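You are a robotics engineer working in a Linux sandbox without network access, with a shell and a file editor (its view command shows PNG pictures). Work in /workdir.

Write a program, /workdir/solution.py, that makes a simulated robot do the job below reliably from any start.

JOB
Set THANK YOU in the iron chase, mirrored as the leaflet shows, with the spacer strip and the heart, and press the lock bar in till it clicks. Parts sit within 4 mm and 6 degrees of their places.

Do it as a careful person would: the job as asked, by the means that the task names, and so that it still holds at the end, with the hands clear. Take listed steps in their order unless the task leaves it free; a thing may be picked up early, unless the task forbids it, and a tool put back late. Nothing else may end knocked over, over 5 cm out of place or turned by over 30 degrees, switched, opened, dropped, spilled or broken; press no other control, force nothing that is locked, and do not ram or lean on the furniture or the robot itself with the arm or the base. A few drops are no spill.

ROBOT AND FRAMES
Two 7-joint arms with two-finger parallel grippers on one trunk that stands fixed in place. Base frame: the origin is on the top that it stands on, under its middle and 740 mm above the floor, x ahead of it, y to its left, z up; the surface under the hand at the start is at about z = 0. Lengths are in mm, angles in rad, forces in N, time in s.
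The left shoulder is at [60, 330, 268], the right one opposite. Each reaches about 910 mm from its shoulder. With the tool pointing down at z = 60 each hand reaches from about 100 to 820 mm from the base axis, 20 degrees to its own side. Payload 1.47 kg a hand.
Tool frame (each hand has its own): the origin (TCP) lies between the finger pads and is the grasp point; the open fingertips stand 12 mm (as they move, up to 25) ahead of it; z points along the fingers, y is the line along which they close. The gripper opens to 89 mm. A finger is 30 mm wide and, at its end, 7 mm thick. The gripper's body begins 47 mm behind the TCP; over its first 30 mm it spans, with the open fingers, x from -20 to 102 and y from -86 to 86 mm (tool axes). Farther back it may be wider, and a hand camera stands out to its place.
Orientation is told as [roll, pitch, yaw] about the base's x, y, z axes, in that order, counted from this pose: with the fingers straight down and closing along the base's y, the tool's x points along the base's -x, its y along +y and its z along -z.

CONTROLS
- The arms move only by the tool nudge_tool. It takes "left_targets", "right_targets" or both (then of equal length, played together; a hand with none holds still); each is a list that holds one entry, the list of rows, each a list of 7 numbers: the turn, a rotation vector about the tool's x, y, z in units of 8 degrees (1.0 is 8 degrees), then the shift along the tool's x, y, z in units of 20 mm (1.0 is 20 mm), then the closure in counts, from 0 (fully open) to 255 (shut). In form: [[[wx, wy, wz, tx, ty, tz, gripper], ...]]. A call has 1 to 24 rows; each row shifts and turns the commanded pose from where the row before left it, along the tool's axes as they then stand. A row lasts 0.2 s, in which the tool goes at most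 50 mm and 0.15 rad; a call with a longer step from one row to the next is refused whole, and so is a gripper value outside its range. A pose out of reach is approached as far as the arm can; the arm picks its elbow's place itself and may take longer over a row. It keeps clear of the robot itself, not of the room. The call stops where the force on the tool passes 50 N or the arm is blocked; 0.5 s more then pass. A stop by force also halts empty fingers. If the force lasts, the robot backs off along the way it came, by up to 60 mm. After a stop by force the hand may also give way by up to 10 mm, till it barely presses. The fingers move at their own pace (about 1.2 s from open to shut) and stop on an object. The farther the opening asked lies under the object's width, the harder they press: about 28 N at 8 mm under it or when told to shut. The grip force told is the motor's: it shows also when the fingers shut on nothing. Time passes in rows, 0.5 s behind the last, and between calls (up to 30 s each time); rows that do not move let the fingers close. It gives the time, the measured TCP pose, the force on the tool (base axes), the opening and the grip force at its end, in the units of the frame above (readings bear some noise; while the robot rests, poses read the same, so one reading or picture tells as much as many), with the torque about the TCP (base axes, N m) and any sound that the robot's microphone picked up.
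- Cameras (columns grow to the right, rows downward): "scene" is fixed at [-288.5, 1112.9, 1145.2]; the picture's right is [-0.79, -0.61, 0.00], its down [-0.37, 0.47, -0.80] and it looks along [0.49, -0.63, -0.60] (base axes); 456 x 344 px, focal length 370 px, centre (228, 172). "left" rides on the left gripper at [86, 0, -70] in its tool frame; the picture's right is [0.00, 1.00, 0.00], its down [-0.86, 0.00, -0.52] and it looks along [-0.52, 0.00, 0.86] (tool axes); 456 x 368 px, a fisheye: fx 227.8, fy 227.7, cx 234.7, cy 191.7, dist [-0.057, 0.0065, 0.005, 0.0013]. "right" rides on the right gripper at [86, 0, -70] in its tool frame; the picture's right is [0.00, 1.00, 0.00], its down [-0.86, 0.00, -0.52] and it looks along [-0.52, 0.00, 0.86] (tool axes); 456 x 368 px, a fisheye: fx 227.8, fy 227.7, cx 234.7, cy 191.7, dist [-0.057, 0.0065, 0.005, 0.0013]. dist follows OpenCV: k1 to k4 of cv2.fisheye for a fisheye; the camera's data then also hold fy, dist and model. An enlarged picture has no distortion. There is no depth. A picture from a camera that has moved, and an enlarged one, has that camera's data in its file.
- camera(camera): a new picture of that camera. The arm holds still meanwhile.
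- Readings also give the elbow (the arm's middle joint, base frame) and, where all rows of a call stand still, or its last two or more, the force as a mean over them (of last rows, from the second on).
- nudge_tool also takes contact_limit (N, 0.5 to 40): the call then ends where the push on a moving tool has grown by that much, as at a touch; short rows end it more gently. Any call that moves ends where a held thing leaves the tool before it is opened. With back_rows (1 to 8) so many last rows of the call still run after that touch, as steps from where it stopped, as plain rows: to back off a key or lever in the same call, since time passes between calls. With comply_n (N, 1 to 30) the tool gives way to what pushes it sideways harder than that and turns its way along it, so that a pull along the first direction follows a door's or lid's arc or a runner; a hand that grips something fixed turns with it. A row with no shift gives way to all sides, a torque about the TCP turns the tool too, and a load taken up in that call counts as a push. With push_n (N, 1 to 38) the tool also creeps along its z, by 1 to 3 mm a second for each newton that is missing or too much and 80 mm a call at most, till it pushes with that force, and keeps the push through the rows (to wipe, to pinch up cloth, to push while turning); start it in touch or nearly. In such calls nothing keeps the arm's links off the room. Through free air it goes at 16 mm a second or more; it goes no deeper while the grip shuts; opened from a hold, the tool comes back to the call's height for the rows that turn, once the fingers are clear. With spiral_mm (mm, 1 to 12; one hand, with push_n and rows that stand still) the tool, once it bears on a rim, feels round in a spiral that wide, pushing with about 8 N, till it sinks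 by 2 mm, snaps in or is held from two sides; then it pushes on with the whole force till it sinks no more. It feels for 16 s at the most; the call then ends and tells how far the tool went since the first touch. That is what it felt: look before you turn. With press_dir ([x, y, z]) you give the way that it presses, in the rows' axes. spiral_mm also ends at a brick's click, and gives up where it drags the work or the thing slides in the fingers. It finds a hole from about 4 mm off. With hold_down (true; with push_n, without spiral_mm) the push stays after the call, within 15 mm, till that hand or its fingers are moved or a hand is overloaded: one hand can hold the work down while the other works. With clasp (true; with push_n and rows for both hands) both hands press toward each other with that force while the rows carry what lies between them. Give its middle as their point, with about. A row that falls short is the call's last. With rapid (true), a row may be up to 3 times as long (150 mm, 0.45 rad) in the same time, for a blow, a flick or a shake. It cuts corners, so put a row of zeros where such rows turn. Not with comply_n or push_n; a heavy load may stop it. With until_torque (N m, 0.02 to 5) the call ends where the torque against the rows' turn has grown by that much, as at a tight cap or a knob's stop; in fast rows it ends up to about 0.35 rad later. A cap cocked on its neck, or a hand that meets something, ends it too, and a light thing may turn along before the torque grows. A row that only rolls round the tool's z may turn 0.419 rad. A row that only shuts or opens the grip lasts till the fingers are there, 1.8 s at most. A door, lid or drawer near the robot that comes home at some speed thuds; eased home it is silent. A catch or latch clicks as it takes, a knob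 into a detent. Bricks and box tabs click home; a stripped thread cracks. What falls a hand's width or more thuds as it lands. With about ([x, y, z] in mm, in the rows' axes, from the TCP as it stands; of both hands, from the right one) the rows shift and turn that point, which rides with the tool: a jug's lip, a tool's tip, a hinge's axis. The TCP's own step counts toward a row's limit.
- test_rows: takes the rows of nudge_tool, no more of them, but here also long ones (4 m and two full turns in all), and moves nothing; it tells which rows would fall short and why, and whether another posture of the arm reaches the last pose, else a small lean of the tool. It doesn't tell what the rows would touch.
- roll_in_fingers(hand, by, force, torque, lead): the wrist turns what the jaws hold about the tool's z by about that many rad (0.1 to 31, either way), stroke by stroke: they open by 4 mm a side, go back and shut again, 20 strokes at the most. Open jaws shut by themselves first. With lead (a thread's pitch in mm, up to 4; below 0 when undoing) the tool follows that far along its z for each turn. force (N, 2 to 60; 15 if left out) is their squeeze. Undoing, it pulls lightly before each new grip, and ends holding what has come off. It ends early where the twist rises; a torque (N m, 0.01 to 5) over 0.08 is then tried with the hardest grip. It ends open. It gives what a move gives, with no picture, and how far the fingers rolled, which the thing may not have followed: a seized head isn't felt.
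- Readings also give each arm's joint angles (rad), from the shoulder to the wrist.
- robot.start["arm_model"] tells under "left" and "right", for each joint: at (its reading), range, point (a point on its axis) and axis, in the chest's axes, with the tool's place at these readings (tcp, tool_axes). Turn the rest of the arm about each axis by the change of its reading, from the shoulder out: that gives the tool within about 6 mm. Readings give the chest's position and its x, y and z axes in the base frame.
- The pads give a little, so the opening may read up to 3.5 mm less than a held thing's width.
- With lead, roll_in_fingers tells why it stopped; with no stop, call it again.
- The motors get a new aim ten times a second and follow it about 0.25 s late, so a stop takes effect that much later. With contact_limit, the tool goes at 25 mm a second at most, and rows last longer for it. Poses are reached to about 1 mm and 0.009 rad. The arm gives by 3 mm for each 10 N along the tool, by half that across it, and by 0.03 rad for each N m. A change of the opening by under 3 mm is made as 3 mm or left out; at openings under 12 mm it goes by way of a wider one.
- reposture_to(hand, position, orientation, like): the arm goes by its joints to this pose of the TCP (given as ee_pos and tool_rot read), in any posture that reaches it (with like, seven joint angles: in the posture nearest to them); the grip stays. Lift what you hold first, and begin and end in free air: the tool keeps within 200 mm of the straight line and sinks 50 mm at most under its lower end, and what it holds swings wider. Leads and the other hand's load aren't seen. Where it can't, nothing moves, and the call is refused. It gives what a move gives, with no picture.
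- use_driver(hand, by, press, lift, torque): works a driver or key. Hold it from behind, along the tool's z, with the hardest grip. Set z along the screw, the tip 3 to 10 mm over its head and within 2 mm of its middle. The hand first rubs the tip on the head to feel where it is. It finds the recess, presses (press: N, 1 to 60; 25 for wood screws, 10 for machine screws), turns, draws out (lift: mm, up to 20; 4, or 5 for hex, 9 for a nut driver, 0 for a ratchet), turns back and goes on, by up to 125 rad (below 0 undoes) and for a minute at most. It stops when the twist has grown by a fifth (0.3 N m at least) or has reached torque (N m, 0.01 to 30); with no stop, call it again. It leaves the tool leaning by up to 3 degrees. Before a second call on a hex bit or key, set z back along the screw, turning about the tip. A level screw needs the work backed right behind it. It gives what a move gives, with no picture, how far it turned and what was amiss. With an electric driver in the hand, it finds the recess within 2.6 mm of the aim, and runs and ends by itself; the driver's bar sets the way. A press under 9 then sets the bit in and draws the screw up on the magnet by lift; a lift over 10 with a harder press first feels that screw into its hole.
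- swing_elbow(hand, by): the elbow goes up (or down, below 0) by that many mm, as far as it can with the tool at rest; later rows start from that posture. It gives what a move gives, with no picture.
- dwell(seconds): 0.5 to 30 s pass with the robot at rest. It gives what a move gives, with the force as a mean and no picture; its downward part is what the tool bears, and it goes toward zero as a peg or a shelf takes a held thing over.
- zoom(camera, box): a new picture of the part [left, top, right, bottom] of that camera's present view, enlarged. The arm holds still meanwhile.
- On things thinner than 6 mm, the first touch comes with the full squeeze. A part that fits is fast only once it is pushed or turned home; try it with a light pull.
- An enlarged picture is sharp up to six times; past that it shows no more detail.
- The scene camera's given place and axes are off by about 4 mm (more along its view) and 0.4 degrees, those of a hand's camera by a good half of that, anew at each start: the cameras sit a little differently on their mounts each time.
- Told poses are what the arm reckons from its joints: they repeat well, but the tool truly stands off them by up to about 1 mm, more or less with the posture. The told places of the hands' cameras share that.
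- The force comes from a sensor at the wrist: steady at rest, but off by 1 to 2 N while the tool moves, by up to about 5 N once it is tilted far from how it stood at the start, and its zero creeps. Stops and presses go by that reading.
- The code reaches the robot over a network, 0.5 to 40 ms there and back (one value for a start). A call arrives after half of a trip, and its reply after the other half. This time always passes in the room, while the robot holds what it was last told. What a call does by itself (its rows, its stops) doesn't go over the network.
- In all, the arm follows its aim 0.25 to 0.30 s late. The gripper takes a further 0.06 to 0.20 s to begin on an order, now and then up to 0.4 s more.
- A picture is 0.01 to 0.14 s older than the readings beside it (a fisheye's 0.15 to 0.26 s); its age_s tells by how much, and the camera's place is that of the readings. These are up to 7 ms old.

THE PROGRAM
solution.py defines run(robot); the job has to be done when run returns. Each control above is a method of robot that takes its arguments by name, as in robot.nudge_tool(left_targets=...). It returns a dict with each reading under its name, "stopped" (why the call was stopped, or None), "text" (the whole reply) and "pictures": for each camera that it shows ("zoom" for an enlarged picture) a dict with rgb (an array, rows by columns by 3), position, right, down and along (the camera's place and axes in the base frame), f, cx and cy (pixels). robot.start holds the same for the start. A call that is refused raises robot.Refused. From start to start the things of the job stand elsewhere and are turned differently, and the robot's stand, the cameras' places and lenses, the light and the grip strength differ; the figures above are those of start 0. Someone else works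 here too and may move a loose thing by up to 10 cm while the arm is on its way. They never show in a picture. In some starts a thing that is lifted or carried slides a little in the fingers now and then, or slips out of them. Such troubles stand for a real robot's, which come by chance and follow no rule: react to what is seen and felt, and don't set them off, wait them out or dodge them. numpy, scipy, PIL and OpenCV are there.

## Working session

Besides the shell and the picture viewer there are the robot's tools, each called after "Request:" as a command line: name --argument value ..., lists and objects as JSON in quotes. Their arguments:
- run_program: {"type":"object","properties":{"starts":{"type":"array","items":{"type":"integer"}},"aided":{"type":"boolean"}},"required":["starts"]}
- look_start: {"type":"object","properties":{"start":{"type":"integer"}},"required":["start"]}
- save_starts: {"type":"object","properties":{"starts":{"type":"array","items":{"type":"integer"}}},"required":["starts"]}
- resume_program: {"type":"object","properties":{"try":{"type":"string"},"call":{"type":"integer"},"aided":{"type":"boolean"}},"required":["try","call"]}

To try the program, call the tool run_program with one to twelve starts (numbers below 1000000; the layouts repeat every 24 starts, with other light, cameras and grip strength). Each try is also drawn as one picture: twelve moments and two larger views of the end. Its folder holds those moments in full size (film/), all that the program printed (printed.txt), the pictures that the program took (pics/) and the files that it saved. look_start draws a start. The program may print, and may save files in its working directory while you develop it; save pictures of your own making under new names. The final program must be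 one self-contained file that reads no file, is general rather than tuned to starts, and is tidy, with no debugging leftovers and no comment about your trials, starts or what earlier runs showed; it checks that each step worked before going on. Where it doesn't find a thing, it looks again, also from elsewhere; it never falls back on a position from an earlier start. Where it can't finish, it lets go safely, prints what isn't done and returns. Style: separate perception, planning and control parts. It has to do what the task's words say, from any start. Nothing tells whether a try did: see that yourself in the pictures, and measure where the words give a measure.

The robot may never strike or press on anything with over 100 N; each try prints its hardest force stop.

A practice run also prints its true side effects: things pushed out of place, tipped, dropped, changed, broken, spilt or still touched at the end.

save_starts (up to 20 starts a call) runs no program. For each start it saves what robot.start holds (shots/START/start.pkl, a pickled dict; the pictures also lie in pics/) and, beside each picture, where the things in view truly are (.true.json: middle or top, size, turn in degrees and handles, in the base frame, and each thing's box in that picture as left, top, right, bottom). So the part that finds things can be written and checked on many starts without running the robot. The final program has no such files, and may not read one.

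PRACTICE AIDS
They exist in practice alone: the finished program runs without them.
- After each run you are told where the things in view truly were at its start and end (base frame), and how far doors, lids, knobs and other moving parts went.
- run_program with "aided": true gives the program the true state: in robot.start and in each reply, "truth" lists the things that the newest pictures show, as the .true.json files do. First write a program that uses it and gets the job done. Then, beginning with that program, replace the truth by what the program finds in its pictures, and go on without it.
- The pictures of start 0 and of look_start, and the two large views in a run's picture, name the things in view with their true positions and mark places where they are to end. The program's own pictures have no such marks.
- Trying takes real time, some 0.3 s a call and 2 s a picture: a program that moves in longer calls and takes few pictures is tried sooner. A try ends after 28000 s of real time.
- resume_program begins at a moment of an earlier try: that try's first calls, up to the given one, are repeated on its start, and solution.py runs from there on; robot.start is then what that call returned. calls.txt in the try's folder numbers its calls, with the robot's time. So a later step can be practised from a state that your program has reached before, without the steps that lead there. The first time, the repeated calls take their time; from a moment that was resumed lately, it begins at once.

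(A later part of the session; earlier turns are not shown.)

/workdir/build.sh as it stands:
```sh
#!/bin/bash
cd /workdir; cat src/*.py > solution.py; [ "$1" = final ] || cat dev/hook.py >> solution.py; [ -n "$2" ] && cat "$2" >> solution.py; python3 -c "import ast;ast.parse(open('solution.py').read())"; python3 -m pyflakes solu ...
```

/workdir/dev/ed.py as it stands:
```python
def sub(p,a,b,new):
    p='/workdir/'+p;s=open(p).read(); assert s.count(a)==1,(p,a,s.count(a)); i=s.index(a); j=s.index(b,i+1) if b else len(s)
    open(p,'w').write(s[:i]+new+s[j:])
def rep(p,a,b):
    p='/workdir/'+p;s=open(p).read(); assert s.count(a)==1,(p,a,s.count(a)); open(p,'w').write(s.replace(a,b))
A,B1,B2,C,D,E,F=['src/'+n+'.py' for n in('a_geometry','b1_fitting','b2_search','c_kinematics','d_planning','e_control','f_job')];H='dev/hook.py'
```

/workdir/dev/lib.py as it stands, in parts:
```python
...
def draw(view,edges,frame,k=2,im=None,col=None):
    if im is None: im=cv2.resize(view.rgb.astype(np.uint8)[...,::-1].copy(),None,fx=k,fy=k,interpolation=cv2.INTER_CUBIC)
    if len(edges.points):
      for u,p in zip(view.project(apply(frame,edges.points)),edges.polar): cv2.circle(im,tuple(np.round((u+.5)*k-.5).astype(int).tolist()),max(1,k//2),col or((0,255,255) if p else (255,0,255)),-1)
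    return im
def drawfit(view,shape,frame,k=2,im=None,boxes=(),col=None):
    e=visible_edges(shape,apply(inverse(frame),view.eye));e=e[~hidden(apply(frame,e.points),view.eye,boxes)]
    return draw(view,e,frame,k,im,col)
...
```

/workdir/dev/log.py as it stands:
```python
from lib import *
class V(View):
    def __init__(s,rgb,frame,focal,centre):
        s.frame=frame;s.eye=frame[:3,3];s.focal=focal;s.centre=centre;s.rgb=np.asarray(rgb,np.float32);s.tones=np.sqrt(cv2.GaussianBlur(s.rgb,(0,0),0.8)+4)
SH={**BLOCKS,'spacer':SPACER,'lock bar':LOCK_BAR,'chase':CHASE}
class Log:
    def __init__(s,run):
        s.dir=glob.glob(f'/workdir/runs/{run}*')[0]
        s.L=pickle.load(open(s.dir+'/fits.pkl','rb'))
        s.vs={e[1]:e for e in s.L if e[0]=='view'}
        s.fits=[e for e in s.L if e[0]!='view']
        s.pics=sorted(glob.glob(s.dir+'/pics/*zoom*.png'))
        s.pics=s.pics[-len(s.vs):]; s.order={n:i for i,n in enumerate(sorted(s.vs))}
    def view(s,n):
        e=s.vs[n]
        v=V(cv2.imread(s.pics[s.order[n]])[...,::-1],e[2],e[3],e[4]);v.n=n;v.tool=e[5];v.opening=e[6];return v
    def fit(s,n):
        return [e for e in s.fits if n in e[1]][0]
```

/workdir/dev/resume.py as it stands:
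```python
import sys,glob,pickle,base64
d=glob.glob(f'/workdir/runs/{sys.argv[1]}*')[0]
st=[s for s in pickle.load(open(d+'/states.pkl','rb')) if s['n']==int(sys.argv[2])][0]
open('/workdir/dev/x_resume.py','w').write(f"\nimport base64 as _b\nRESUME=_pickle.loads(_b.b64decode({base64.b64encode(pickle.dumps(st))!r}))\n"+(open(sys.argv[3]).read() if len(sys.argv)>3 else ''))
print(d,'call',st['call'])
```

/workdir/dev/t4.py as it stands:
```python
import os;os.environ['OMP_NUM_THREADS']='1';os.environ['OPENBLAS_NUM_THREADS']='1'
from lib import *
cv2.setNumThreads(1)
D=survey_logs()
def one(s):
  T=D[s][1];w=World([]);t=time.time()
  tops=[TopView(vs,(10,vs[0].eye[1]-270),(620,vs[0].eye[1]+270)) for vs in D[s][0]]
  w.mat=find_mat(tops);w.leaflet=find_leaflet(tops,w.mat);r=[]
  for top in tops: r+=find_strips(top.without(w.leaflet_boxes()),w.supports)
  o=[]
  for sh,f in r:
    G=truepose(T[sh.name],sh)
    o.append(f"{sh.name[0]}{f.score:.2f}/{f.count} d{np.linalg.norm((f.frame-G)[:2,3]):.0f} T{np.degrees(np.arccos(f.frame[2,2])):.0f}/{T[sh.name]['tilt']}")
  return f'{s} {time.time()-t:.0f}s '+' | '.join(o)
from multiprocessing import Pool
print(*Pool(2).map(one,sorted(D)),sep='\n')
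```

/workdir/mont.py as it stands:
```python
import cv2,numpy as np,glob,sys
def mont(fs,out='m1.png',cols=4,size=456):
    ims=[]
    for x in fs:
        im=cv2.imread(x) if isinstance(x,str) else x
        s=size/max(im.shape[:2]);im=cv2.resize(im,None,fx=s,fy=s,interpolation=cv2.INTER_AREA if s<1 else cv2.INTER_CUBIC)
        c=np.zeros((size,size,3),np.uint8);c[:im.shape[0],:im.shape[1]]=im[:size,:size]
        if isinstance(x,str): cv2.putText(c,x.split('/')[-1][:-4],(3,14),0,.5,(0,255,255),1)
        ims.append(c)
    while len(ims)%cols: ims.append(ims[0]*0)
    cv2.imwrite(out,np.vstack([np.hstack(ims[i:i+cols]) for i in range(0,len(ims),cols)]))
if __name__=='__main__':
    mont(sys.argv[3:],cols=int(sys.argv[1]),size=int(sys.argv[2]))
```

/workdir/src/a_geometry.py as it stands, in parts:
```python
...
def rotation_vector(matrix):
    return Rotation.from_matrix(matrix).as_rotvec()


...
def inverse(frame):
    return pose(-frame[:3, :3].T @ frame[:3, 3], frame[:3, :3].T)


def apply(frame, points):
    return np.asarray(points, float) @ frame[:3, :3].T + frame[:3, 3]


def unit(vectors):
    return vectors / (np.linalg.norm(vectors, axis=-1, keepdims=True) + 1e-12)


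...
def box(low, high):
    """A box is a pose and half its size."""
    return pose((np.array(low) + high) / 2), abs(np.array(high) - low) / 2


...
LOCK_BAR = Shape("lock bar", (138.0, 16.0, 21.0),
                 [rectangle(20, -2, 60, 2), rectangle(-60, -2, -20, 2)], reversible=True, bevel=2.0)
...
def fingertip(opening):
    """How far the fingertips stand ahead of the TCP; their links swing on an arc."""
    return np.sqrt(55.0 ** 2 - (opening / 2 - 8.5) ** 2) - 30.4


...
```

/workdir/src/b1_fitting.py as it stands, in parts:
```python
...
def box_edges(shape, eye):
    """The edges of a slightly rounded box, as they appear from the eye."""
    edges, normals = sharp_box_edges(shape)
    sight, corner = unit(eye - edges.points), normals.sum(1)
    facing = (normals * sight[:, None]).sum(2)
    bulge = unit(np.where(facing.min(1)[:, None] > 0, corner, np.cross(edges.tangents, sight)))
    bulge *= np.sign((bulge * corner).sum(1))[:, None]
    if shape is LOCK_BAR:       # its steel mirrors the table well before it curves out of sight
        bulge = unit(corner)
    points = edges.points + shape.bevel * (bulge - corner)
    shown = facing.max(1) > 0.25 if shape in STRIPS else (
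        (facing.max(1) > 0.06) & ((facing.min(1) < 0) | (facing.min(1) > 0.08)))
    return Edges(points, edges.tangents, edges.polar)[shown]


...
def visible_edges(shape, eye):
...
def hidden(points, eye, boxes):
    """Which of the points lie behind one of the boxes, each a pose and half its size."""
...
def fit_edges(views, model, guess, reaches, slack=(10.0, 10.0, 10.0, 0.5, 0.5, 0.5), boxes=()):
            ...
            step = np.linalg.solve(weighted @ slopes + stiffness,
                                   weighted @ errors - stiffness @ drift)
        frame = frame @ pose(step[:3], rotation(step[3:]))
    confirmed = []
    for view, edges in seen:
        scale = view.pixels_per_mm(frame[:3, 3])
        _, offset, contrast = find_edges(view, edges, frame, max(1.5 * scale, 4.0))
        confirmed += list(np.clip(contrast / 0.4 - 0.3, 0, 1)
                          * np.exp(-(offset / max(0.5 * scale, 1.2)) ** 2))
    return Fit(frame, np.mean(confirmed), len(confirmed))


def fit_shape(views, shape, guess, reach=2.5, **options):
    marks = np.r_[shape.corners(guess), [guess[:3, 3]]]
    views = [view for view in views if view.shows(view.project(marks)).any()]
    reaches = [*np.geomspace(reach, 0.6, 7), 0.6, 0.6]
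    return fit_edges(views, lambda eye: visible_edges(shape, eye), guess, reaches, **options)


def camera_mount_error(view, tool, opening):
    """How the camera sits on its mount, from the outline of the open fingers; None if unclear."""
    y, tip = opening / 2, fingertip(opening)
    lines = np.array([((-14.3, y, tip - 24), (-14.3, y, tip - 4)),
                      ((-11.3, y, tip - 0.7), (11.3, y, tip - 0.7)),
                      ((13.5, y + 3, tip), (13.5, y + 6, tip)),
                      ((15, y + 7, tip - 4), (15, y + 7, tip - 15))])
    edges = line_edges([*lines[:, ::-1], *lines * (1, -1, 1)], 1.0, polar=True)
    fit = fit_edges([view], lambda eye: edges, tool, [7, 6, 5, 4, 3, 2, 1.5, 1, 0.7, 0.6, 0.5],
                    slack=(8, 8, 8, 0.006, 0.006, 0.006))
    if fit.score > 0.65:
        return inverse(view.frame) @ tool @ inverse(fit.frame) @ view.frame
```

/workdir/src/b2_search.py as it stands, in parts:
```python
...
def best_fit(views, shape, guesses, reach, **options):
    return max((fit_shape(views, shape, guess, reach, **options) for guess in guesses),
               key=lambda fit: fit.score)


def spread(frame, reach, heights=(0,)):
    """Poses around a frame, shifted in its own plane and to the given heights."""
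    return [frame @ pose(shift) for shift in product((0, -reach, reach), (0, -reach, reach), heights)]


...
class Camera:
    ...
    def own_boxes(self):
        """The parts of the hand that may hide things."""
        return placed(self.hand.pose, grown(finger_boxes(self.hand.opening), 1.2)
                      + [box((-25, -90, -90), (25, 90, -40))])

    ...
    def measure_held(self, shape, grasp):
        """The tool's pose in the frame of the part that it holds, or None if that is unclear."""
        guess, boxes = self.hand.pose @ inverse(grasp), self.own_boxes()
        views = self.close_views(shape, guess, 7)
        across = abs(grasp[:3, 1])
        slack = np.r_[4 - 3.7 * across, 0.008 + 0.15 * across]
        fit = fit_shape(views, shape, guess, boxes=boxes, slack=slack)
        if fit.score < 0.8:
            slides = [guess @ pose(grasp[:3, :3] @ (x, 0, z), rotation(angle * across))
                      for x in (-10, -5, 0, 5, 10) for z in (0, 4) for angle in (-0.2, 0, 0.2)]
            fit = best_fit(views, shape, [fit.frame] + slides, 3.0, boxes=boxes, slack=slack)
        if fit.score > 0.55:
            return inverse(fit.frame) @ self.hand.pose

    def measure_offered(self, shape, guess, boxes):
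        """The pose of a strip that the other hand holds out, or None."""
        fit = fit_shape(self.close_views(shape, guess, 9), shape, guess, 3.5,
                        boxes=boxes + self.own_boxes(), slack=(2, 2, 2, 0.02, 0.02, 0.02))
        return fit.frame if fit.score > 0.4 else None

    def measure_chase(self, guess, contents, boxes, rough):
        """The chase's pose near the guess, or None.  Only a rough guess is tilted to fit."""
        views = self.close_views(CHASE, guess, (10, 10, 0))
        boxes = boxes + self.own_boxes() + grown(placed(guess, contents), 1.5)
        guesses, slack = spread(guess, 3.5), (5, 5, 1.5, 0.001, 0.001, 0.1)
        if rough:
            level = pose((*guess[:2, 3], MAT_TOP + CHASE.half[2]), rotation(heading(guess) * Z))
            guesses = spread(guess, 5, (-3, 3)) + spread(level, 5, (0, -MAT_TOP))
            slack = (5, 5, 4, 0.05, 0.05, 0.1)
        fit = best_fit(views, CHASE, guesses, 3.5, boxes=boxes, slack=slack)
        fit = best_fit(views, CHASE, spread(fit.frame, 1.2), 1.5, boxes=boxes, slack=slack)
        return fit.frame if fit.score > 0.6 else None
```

View /workdir/m1.png

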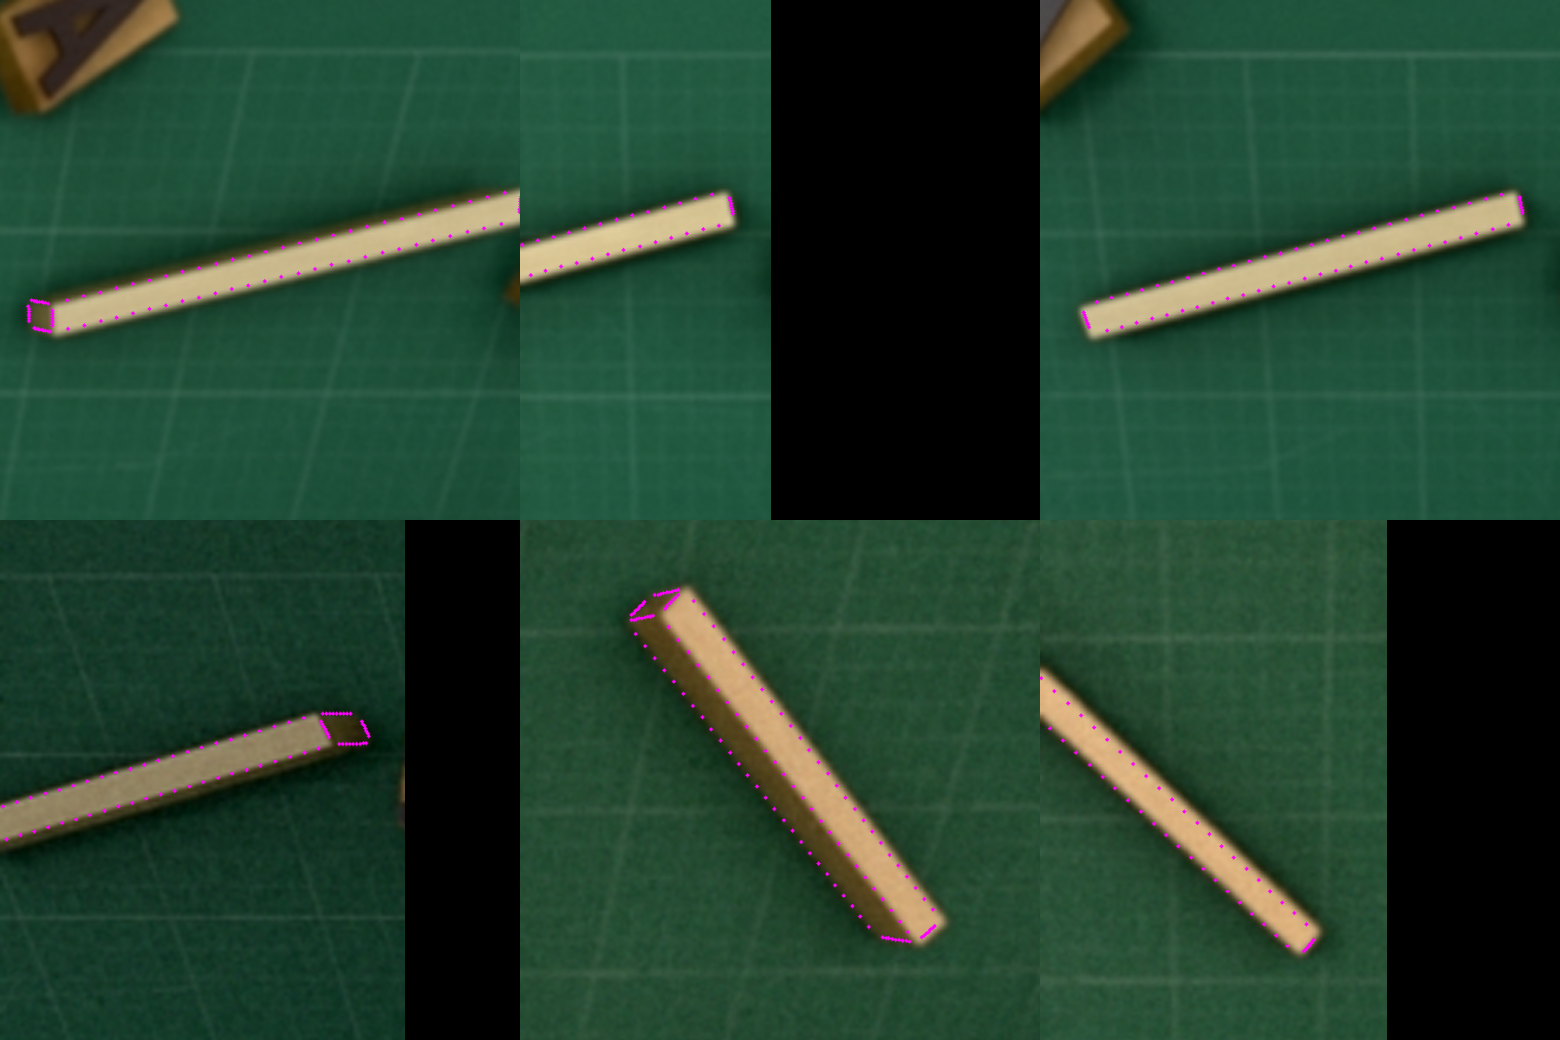

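```bash
cd /workdir/dev && python3 - <<'E'
from ed import *
rep(B1,'max(0.5 * scale, 1.2)','max(0.5 * scale, 1.6)')
rep(B1,'''    y, tip = opening / 2, fingertip(opening)
''','''    y, tip = opening / 2 + 0.4, fingertip(opening)
''')
rep(B1,'''    y, tip = opening / 2 + 0.4, fingertip(opening)
''','''    y, tip = opening / 2, fingertip(opening)
''')
E
python3 t4.py | sed 's/ | [sl]0\.[0-4][^|]*//g'; cd ..; python3 dev/resume.py 015 285 && ./build.sh dev dev/x_resume.py; tail -3 runs/015_start0/calls.txt; sed -n 1,3p runs/015_start0/calls.txt
```

```text
6 4s l0.90/138 d4 T90/90 | l0.90/138 d4 T90/90| s0.55/113 d364 T90/0 | s0.90/114 d1 T0/0 | s0.90/114 d1 T0/0 | s0.55/113 d355 T90/0
25 3s l0.81/109 d1 T90/90 | l0.81/109 d1 T90/90 | s0.71/100 d2 T0/0
26 3s l0.98/116 d3 T90/90 | s0.93/125 d2 T90/90
27 3s l0.94/110 d1 T90/90 | l0.94/110 d1 T90/90 | s0.87/98 d1 T0/0 | s0.87/98 d1 T0/0| s0.45/113 d496 T90/0
28 3s l0.95/121 d1 T90/90 | l0.95/121 d1 T90/90| s0.95/107 d3 T0/0
29 3s l0.95/258 d1 T0/0 | l0.95/258 d1 T0/0 | s0.94/116 d1 T0/0 | s0.94/116 d1 T0/0 | s0.94/116 d1 T0/0
31 3s s0.90/93 d1 T0/0 | l0.94/120 d1 T90/90 | s0.94/129 d1 T0/0 | l0.62/116 d46 T90/90| s0.68/72 d519 T90/0
32 4s l0.92/92 d3 T90/95 | l0.92/91 d3 T90/95 | s0.63/116 d5 T0/0 | s0.57/172 d216 T0/0 | s0.62/124 d7 T90/0| l0.48/90 d583 T90/95
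33 3s l0.75/139 d2 T90/90 | s0.94/68 d2 T0/0| s0.97/68 d2 T0/0| s0.79/152 d793 T90/0
34 3s l0.98/112 d2 T90/90 | l0.98/112 d2 T90/90| s0.97/103 d1 T0/0| s0.40/129 d611 T90/0
35 4s l0.94/148 d2 T90/90 | l0.94/148 d2 T90/90 | s0.89/139 d3 T0/0
36 3s l0.91/136 d2 T90/90 | s0.97/113 d3 T0/0 | s0.97/113 d1 T0/0 | s0.97/113 d1 T0/0 | l0.55/142 d189 T180/90| s0.47/113 d785 T90/0
37 3s l0.98/147 d1 T90/90 | s0.96/155 d2 T0/0| s0.40/129 d330 T90/0 | s0.81/126 d495 T0/0 | s0.80/104 d1 T0/0 | l0.80/169 d2 T90/90
/workdir/runs/015_start0 call 285
2111 solution.py
586 807.8 s nudge_tool
587 813.3 s nudge_tool
588 815.5 s nudge_tool
1 1.3 s nudge_tool
2 6.7 s nudge_tool
3 10.3 s nudge_tool
```

Request:
resume_program --try "015_start0" --call 285 --aided true

```text
start 0: the program ran to its end; ended at 625 s after 117 calls; force stops 0; side effects: none; picture: runs/016_start0/film.png
truly, at the start (base frame, mm): iron chase middle [295.0, 150.0, 18.0], turned -90.0 degrees; letter t block middle [494.0, 337.0, 20.0], turned -112.0 degrees; letter h block middle [349.0, -5.0, 20.0], turned -102.0 degrees; letter a block middle [195.0, 473.0, 16.0], turned -158.0 degrees; letter n block middle [137.0, 35.0, 12.0], turned -172.0 degrees; letter k block middle [221.0, 561.0, 20.0], turned 134.0 degrees; letter y block middle [339.0, 359.0, 20.0], turned -84.0 degrees; letter o block middle [416.0, 303.0, 20.0], turned -75.0 degrees; letter u block middle [238.0, -94.0, 20.0], turned -6.0 degrees; heart block middle [357.0, -91.0, 20.0], turned -75.0 degrees; spacer strip middle [207.0, 305.0, 17.0], turned 158.0 degrees; lock bar middle [399.0, 413.0, 16.0], turned 89.0 degrees; letter l block middle [360.0, 510.0, 20.0], turned -100.0 degrees; green work mat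 middle [360.0, 150.0, 4.0], turned -90.0 degrees; letter e block middle [275.0, 370.0, 20.0], turned -86.0 degrees; wood type leaflet middle [634.0, 340.0, 133.0], turned -90.0 degrees
truly, at the end (base frame, mm): iron chase middle [295.0, 150.0, 18.0], turned -90.0 degrees; letter t block middle [329.0, 93.0, 24.0], turned -90.0 degrees; letter h block middle [329.0, 120.0, 24.0], turned 90.0 degrees; letter a block middle [329.0, 149.0, 24.0], turned -90.0 degrees; letter n block middle [329.0, 179.0, 24.0], turned 90.0 degrees; letter k block middle [329.0, 207.0, 24.0], turned -90.0 degrees; letter y block middle [278.0, 94.0, 24.0], turned -90.0 degrees; letter o block middle [278.0, 123.0, 24.0], turned 90.0 degrees; letter u block middle [278.0, 152.0, 24.0], turned -90.0 degrees; heart block middle [278.0, 193.0, 24.0], turned -90.0 degrees; spacer strip middle [304.0, 149.0, 21.0], turned -90.0 degrees; lock bar middle [248.0, 150.0, 23.0], turned -90.0 degrees; letter l block middle [360.0, 510.0, 20.0], turned -100.0 degrees
 580s held lock bar 0.80 [-2.63 0.85 1.23 r[-0.4  0.6 -0.1]] w15.6
#366 580s chase 0.75 248 (296.4,148.9,16.7 y-90.0 T0.3) true(295,150,18.0 y-90 T0) [0.85 0.63 -0.57 r[-0.  -0.1 -0. ]]
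#368 584s  sink True to 17.0 False (array([-0.3, -4. , 17.3]), array([-1.,  0., -0.]))
#369 586s  slide touch True (array([-0.3,  0.4, 17.4]), array([-2.,  0., -0.]))
#371 588s  sink True to 11.8 False (array([-0.5,  0.2, 11.7]), array([-1.,  0.,  1.]))
#371 588s release lock bar [-0.53 0.16 11.70 r[ 0.2  0.3 -0.1]] F [-1.   0.4  0.7]
st axes: [[1.0, 0.0, 0.0], [0.0, 1.0, 0.0], [0.0, 0.0, 1.0]] [-0.7  0.   3. ] [ -0.76 -47.57  23.52]
st axes: [[1.0, 0.0, 0.0], [0.0, 1.0, 0.0], [0.0, 0.0, 1.0]] [-0.8 -0.6  5. ] [ -0.96 -47.57  23.42]
: [[1.0, 0.0, 0.0001], [0.0, 1.0, 0.0], [-0.0001, 0.0, 1.0]] [-1.  -1.8  6.9] [ -1.06 -47.67  23.32]
: [[1.0, 0.0, 0.0001], [0.0, 1.0, 0.0], [-0.0001, 0.0, 1.0]] [-0.8 -2.8  8.9] [ -1.26 -47.77  23.42]
: [[1.0, 0.0, 0.0001], [0.0, 1.0, 0.0], [-0.0001, 0.0, 1.0]] [-0.8 -3.7 10.4] [ -1.36 -47.87  23.32]
, 0.0, 0.0001], [0.0, 1.0, 0.0001], [-0.0001, -0.0001, 1.0]] [-1.8 -2.8 12. ] [ -1.4  -47.77  23.32]
1], [0.0, 1.0, 0.0001], [-0.0001, -0.0001, 1.0]]
heard: snap [-0.8 -5.7 13.8] [ -1.15 -47.52  22.72]
, 0.0, 0.0001], [0.0, 1.0, 0.0001], [-0.0001, -0.0001, 1.0]] [-0.8 -6.1 14.5] [ -1.15 -47.52  22.72]
, 0.0, 0.0001], [0.0, 1.0, 0.0001], [-0.0001, -0.0001, 1.0]] [-1.  -6.7 16.2] [ -1.15 -47.52  22.62]
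, 0.0, 0.0001], [0.0, 1.0, 0.0001], [-0.0001, -0.0001, 1.0]] [-1.  -7.8 18.4] [ -1.15 -47.52  22.62]
, 0.0, 0.0002], [0.0, 1.0, 0.0001], [-0.0002, -0.0001, 1.0]] [-1.1 -8.6 20.3] [ -1.25 -47.52  22.52]
, 0.0, 0.0002], [0.0, 1.0, 0.0001], [-0.0002, -0.0001, 1.0]] [-1.4 -9.3 22.3] [ -1.25 -47.52  22.52]
, 0.0, 0.0002], [0.0, 1.0, 0.0001], [-0.0002, -0.0001, 1.0]] [ -0.9 -10.4  24.1] [ -1.25 -47.62  22.52]
, 0.0, 0.0002], [0.0, 1.0, 0.0001], [-0.0002, -0.0001, 1.0]] [-2.2 -8.8 25.1] [ -1.25 -47.52  22.42]
, 0.0, 0.0002], [0.0, 1.0, 0.0001], [-0.0002, -0.0001, 1.0]] [ -1.9 -10.   27. ] [ -1.25 -47.52  22.42]
, 0.0, 0.0002], [0.0, 1.0, 0.0001], [-0.0002, -0.0001, 1.0]] [ -1.8 -10.8  28.8] [ -1.35 -47.62  22.32]
#397 614s chase 0.83 311 (296.4,149.2,17.0 y-90.0 T0.3) true(295,150,18.0 y-90 T0) [-0.29 0.04 0.30 r[-0.  -0.1 -0. ]]
#399 614s measure lock bar True 0.72 (249.5,149.0,21.9 y-90.3 T0.3) true(248,150,23.0 y-90 T0) vs guess [0.14 -1.06 0.07 r[-0.  -0.4 -0.3]]
#399 614s SEATED lock bar [ 0.  -1.5]
THANK YOU is set and locked.
#402 625s real 392 cpu 12
```

```bash
cd /workdir && head -22 runs/016_start0/printed.txt | cut -c1-190; ls runs/016_start0 runs/016_start0/film
```

```text
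#285 0s STATE lock bar
#291 463s measure lock bar True 0.87 (399.0,414.5,16.0 y89.6 T90.1) true(399,413,16.0 y90 T90) vs guess [-0.72 -1.48 3.44 r[ 0.6  0.1 -1.3]]
#295 469s measure lock bar True 0.83 (400.0,415.5,16.2 y89.5 T90.0) true(399,413,16.0 y90 T90) vs guess [0.98 0.18 1.04 r[-0.1 -0.1  0.6]]
#295 469s PICK lock bar left cost 0.0 open 35.0 tuck 0 grasp [-32.   20.6   0. ] [-1.  0.  0.] goal False
#303 482s held lock bar 0.60 [0.96 -4.10 0.42 r[ 0.1  0.2 -2.2]] w20.8
#308 490s offered lock bar 0.38 [-1.74 -1.40 0.19 r[0.2 0.1 1.1]]
Again: the other hand missed the lock bar.
#315 502s held lock bar 0.79 [-2.88 7.92 -0.22 r[-0.  -0.3  2.3]] w20.8
#317 507s release lock bar [149.31 124.74 -1.01 r[69.  68.9 69.6]] F [-0.3  0.5 -0.3]
#319 509s STATE lock bar
#323 511s measure lock bar True 0.90 (373.9,0.0,21.1 y0.1 T88.1) true(373,0,16.0 y0 T90) vs guess [-0.83 0.36 0.50 r[-1.8  0.1 -1.5]]
#323 511s PICK lock bar left cost 0.0 open 35.0 tuck 0 grasp [-32.   20.6   0. ] [-1.  0.  0.] goal False
#331 523s held lock bar 0.60 [3.22 -8.40 0.33 r[ 0.1  0.  -0.2]] w21.2
#336 531s offered lock bar 0.48 [-1.22 2.48 -0.53 r[-0.1  0.1  0.6]]
#347 552s held lock bar 0.85 [-2.42 -0.15 0.97 r[0.2 2.  0.1]] w15.6
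#349 556s release lock bar [149.81 125.88 -1.65 r[-0.7 -0.  89.7]] F [-0.5  0.1  0.5]
#351 559s STATE lock bar
#356 568s measure lock bar True 0.92 (378.3,1.0,18.5 y-0.4 T0.0) true(376,0,19.0 y0 T0) vs guess [2.39 0.99 -1.63 r[ 0.1 -0.2 -0.2]]
#356 568s PICK lock bar right cost 0.0 open 30.0 tuck 0 grasp [ 0.   0.  28.1] [-1.  0.  0.] goal False
#364 580s held lock bar 0.80 [-2.63 0.85 1.23 r[-0.4  0.6 -0.1]] w15.6
#366 580s chase 0.75 248 (296.4,148.9,16.7 y-90.0 T0.3) true(295,150,18.0 y-90 T0) [0.85 0.63 -0.57 r[-0.  -0.1 -0. ]]
#368 584s  sink True to 17.0 False (array([-0.3, -4. , 17.3]), array([-1.,  0., -0.]))
runs/016_start0:
calls.txt
film
film.png
fits.pkl
pics
printed.txt
solution.py
states.pkl

runs/016_start0/film:
00_234s.png
01_263s.png
02_281s.png
03_315s.png
04_351s.png
05_370s.png
06_412s.png
07_437s.png
08_489s.png
09_545s.png
10_575s.png
11_625s.png
```

View /workdir/runs/016_start0/film.png

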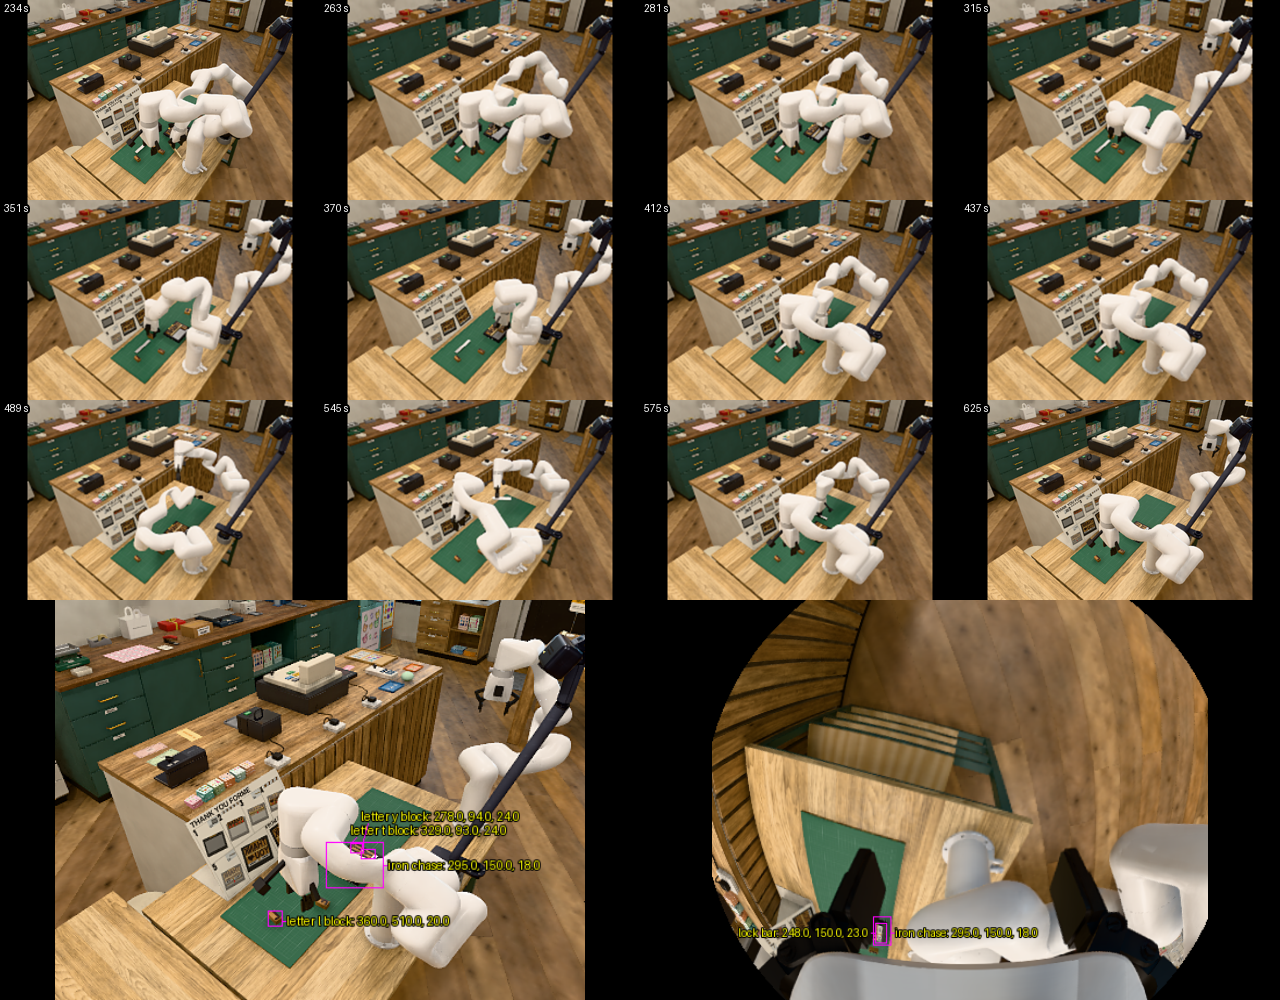

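```bash
cd /workdir/dev && cat > v.py <<'E'
from log import *
L=Log(sys.argv[1]);ims=[]
for n in map(int,sys.argv[2:]):
    e=L.fit(n)
    for k in e[1]:
        v=L.view(k); im=drawfit(v,SH[e[2]],e[3],k=2,boxes=e[6]); cv2.putText(im,f'{k} {e[0]} {e[2]} {e[4]:.2f}',(5,40),0,1.2,(0,0,255),3); ims.append(im)
mont(ims,'/workdir/m1.png',4 if len(ims)>6 else 3 if len(ims)>4 else len(ims),400 if len(ims)>6 or len(ims)==4 else 500)
E
python3 v.py 016 303 308 331 336
```

```text
(no output)
```

View /workdir/m1.png

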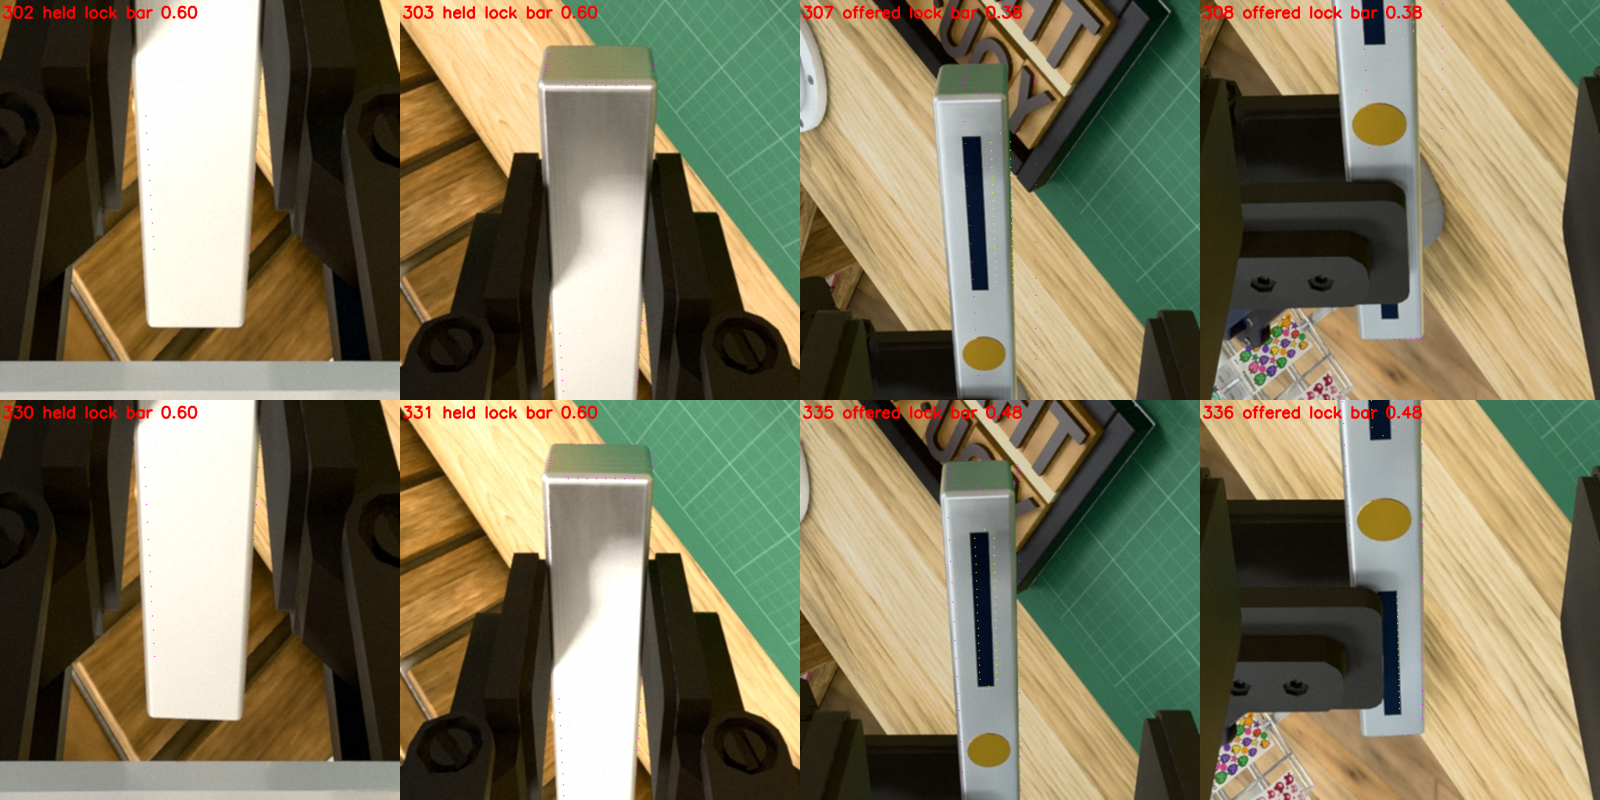

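```bash
cd /workdir/dev && python3 - <<'E'
from ed import *
rep(B1,'''        bulge = unit(corner)
''','''        bulge = unit(bulge + corner)
''')
sub(B2,'''        fit = fit_shape(self.close_views(shape, guess, 9)''','''    def measure_chase''','''        fit = best_fit(self.close_views(shape, guess, 12), shape, spread(guess, 4.0), 3.5,
                       boxes=boxes + self.own_boxes(), slack=(4, 4, 2, 0.02, 0.03, 0.05))
        return fit.frame if fit.score > 0.5 else None

''')
E
cat > t10.py <<'E'
from log import *
class H: pass
class Cam(Camera):
    def __init__(s,vs):
        s.vs=vs; s.hand=H(); s.hand.pose=vs[0].tool; s.hand.opening=vs[0].opening
    def close_views(s,*a): return s.vs
import lib
_b=best_fit
for r in sys.argv[1:]:
  L=Log(r)
  for e in L.fits:
    if e[0] in('held','offered') and e[2] in('spacer','lock bar'):
        vs=[L.view(k) for k in e[1]];c=Cam(vs);sh=SH[e[2]]
        if e[0]=='held': g=c.measure_held(sh,inverse(e[5])@vs[0].tool); F=None if g is None else vs[0].tool@inverse(g)
        else: F=c.measure_offered(sh,e[5],e[6][:6])
        if F is None: print(r,e[1],e[0],None); continue
        f=fit_shape(vs,sh,F,.6,boxes=e[6],slack=[.001]*6); d=inverse(e[5])@F
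        print(r,e[1],e[0],e[2],f'{e[4]:.2f} -> {f.score:.2f}',f.count,d[:3,3].round(1),np.degrees(rotation_vector(d[:3,:3])).round(1))
E
python3 t10.py 016 015 013
```

```text
016 [302, 303] held lock bar 0.60 -> 0.60 76 [ 2.1 -7.   0.3] [ 0.1  0.2 -2.8]
016 [307, 308] offered lock bar 0.38 -> 0.64 131 [-3.   3.9 -1.7] [-0.  1.  2.]
016 [314, 315] held lock bar 0.79 -> 0.83 60 [ 0.2  3.9 -0.1] [-0.  -0.   4.3]
016 [330, 331] held lock bar 0.60 -> 0.69 36 [-0.5  1.5  0.3] [ 0.1  0.1 14.6]
016 [335, 336] offered lock bar 0.48 -> 0.78 153 [-2.   2.9 -1.6] [-0.   0.7  1.3]
016 [346, 347] held lock bar 0.85 -> 0.89 140 [-3.3 -0.1 -0.9] [0.2 1.7 0.1]
016 [363, 364] held lock bar 0.80 -> 0.88 135 [ 0.2  0.9 -1.7] [-0.4 -0.5 -0.1]
015 [166, 167] held spacer 0.78 -> 0.78 62 [-0.3  0.5 -2.9] [-0.2 11.8 -1.1]
015 [310, 311] held lock bar 0.81 -> 0.87 64 [-1.6  1.9  0.7] [ 0.  -0.1 -0.3]
015 [315, 316] offered lock bar 0.69 -> 0.82 128 [-0.9 -2.9 -1.2] [-0.7  0.9 -1.1]
015 [326, 327] held lock bar 0.91 -> 0.92 138 [-0.6  0.2  0.4] [-0.3 -0.1 -0. ]
013 [166, 167] held spacer 0.81 -> 0.79 61 [-0.5  0.3 -3.6] [-0.2 13.1 -0.7]
013 [177, 178] held spacer 0.77 -> 0.75 66 [-0.5  0.1  0.3] [-0.1  0.1  0.1]
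```

```bash
cd /workdir/dev && cat > t11.py <<'E'
from log import *
L=Log('016');ims=[]
for n in (302,330):
    e=L.fit(n);vs=[L.view(k) for k in e[1]]
    for v in vs:
        ed=visible_edges(LOCK_BAR,apply(inverse(e[5]),v.eye));h=hidden(apply(e[5],ed.points),v.eye,e[6])
        im=draw(v,ed[~h],e[5],4,col=(255,0,255));im=draw(v,ed[h],e[5],4,im,col=(0,255,0));ims.append(im)
mont(ims,'/workdir/m1.png',2,700)
E
python3 t11.py
```

```text
(no output)
```

View /workdir/m1.png

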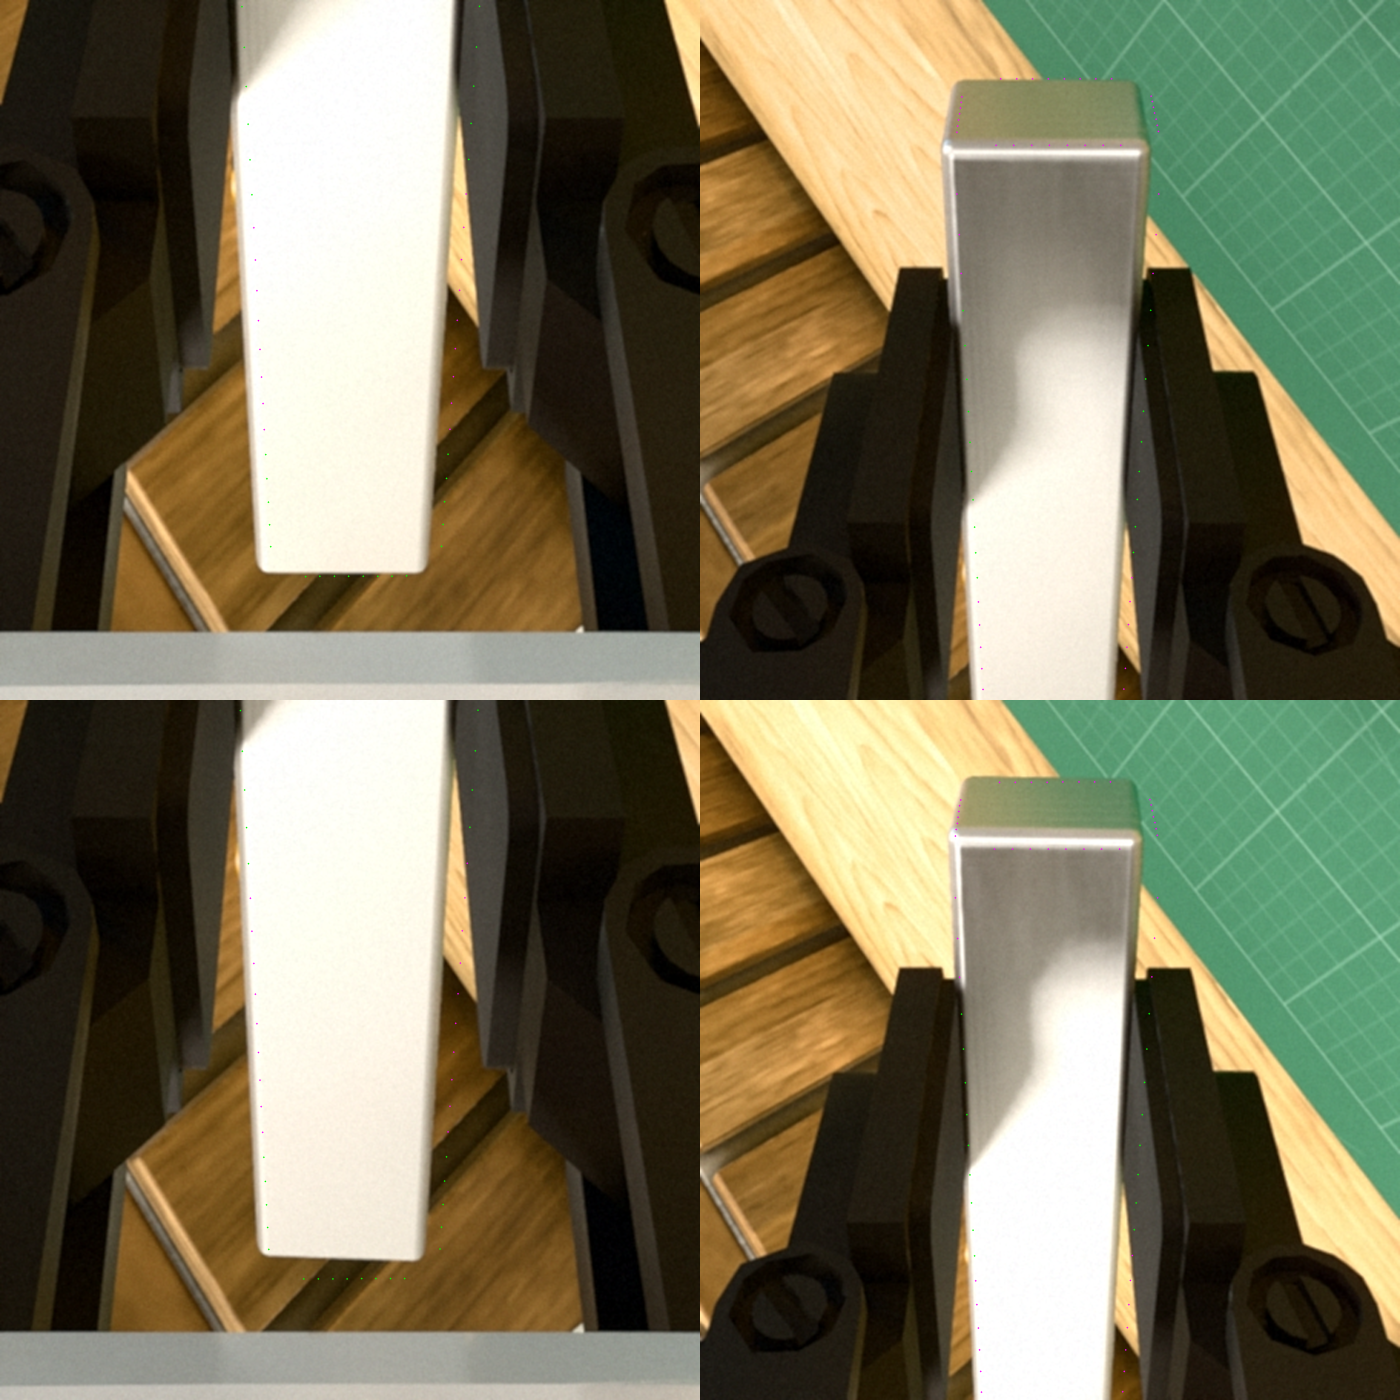

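```bash
cd /workdir/dev && python3 - <<'E'
from ed import *
rep(B2,'box((-25, -90, -90), (25, 90, -40))','box((-22, -90, -90), (22, 90, -46))')
rep(B2,'''        slack = np.r_[4 - 3.7 * across, 0.008 + 0.15 * across]
''','''        slack = np.r_[3 - 1.5 * across, 0.01 + 0.15 * across]
''')
rep(B2,'''            fit = best_fit(views, shape, [fit.frame] + slides, 3.0, boxes=boxes, slack=slack)
''','''            fit = max([fit] + [fit_shape(views, shape, slide, 3.0, boxes=boxes, slack=slack)
                               for slide in slides], key=lambda one: one.evidence)
''')
E
python3 t10.py 016 015 013
```

```text
016 [302, 303] held lock bar 0.60 -> 0.77 70 [-0.4  0.6  1.3] [ 0.1 -0.2 -0.6]
016 [307, 308] offered lock bar 0.38 -> 0.64 131 [-3.   3.9 -1.7] [-0.  1.  2.]
016 [314, 315] held lock bar 0.79 -> 0.73 62 [-1.   4.3 -0.3] [-0.  -0.1  2. ]
016 [330, 331] held lock bar 0.60 -> 0.74 77 [ 1.8 -4.1  1.2] [ 0.2 -0.3  1. ]
016 [335, 336] offered lock bar 0.48 -> 0.78 153 [-2.   2.9 -1.6] [-0.   0.7  1.3]
016 [346, 347] held lock bar 0.85 -> 0.91 140 [-2.3 -0.1  0.2] [0.3 0.1 0.1]
016 [363, 364] held lock bar 0.80 -> 0.88 134 [ 0.3  1.  -1.9] [-0.1 -0.7 -0.1]
015 [166, 167] held spacer 0.78 -> 0.92 86 [-0.2  1.6 -3.1] [-0.1 11.7 -0.1]
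015 [310, 311] held lock bar 0.81 -> 0.88 68 [-1.7  1.6  0.7] [-0.1 -0.2 -0.5]
015 [315, 316] offered lock bar 0.69 -> 0.82 128 [-0.9 -2.9 -1.2] [-0.7  0.9 -1.1]
015 [326, 327] held lock bar 0.91 -> 0.91 136 [-1.   0.2  0.3] [-0.4  0.3 -0. ]
013 [166, 167] held spacer 0.81 -> 0.96 68 [-0.5  1.  -3.6] [ 0.  13.1 -0.1]
013 [177, 178] held spacer 0.77 -> 0.94 75 [-0.7  0.9  0.5] [-0.1  0.2  0.8]
```

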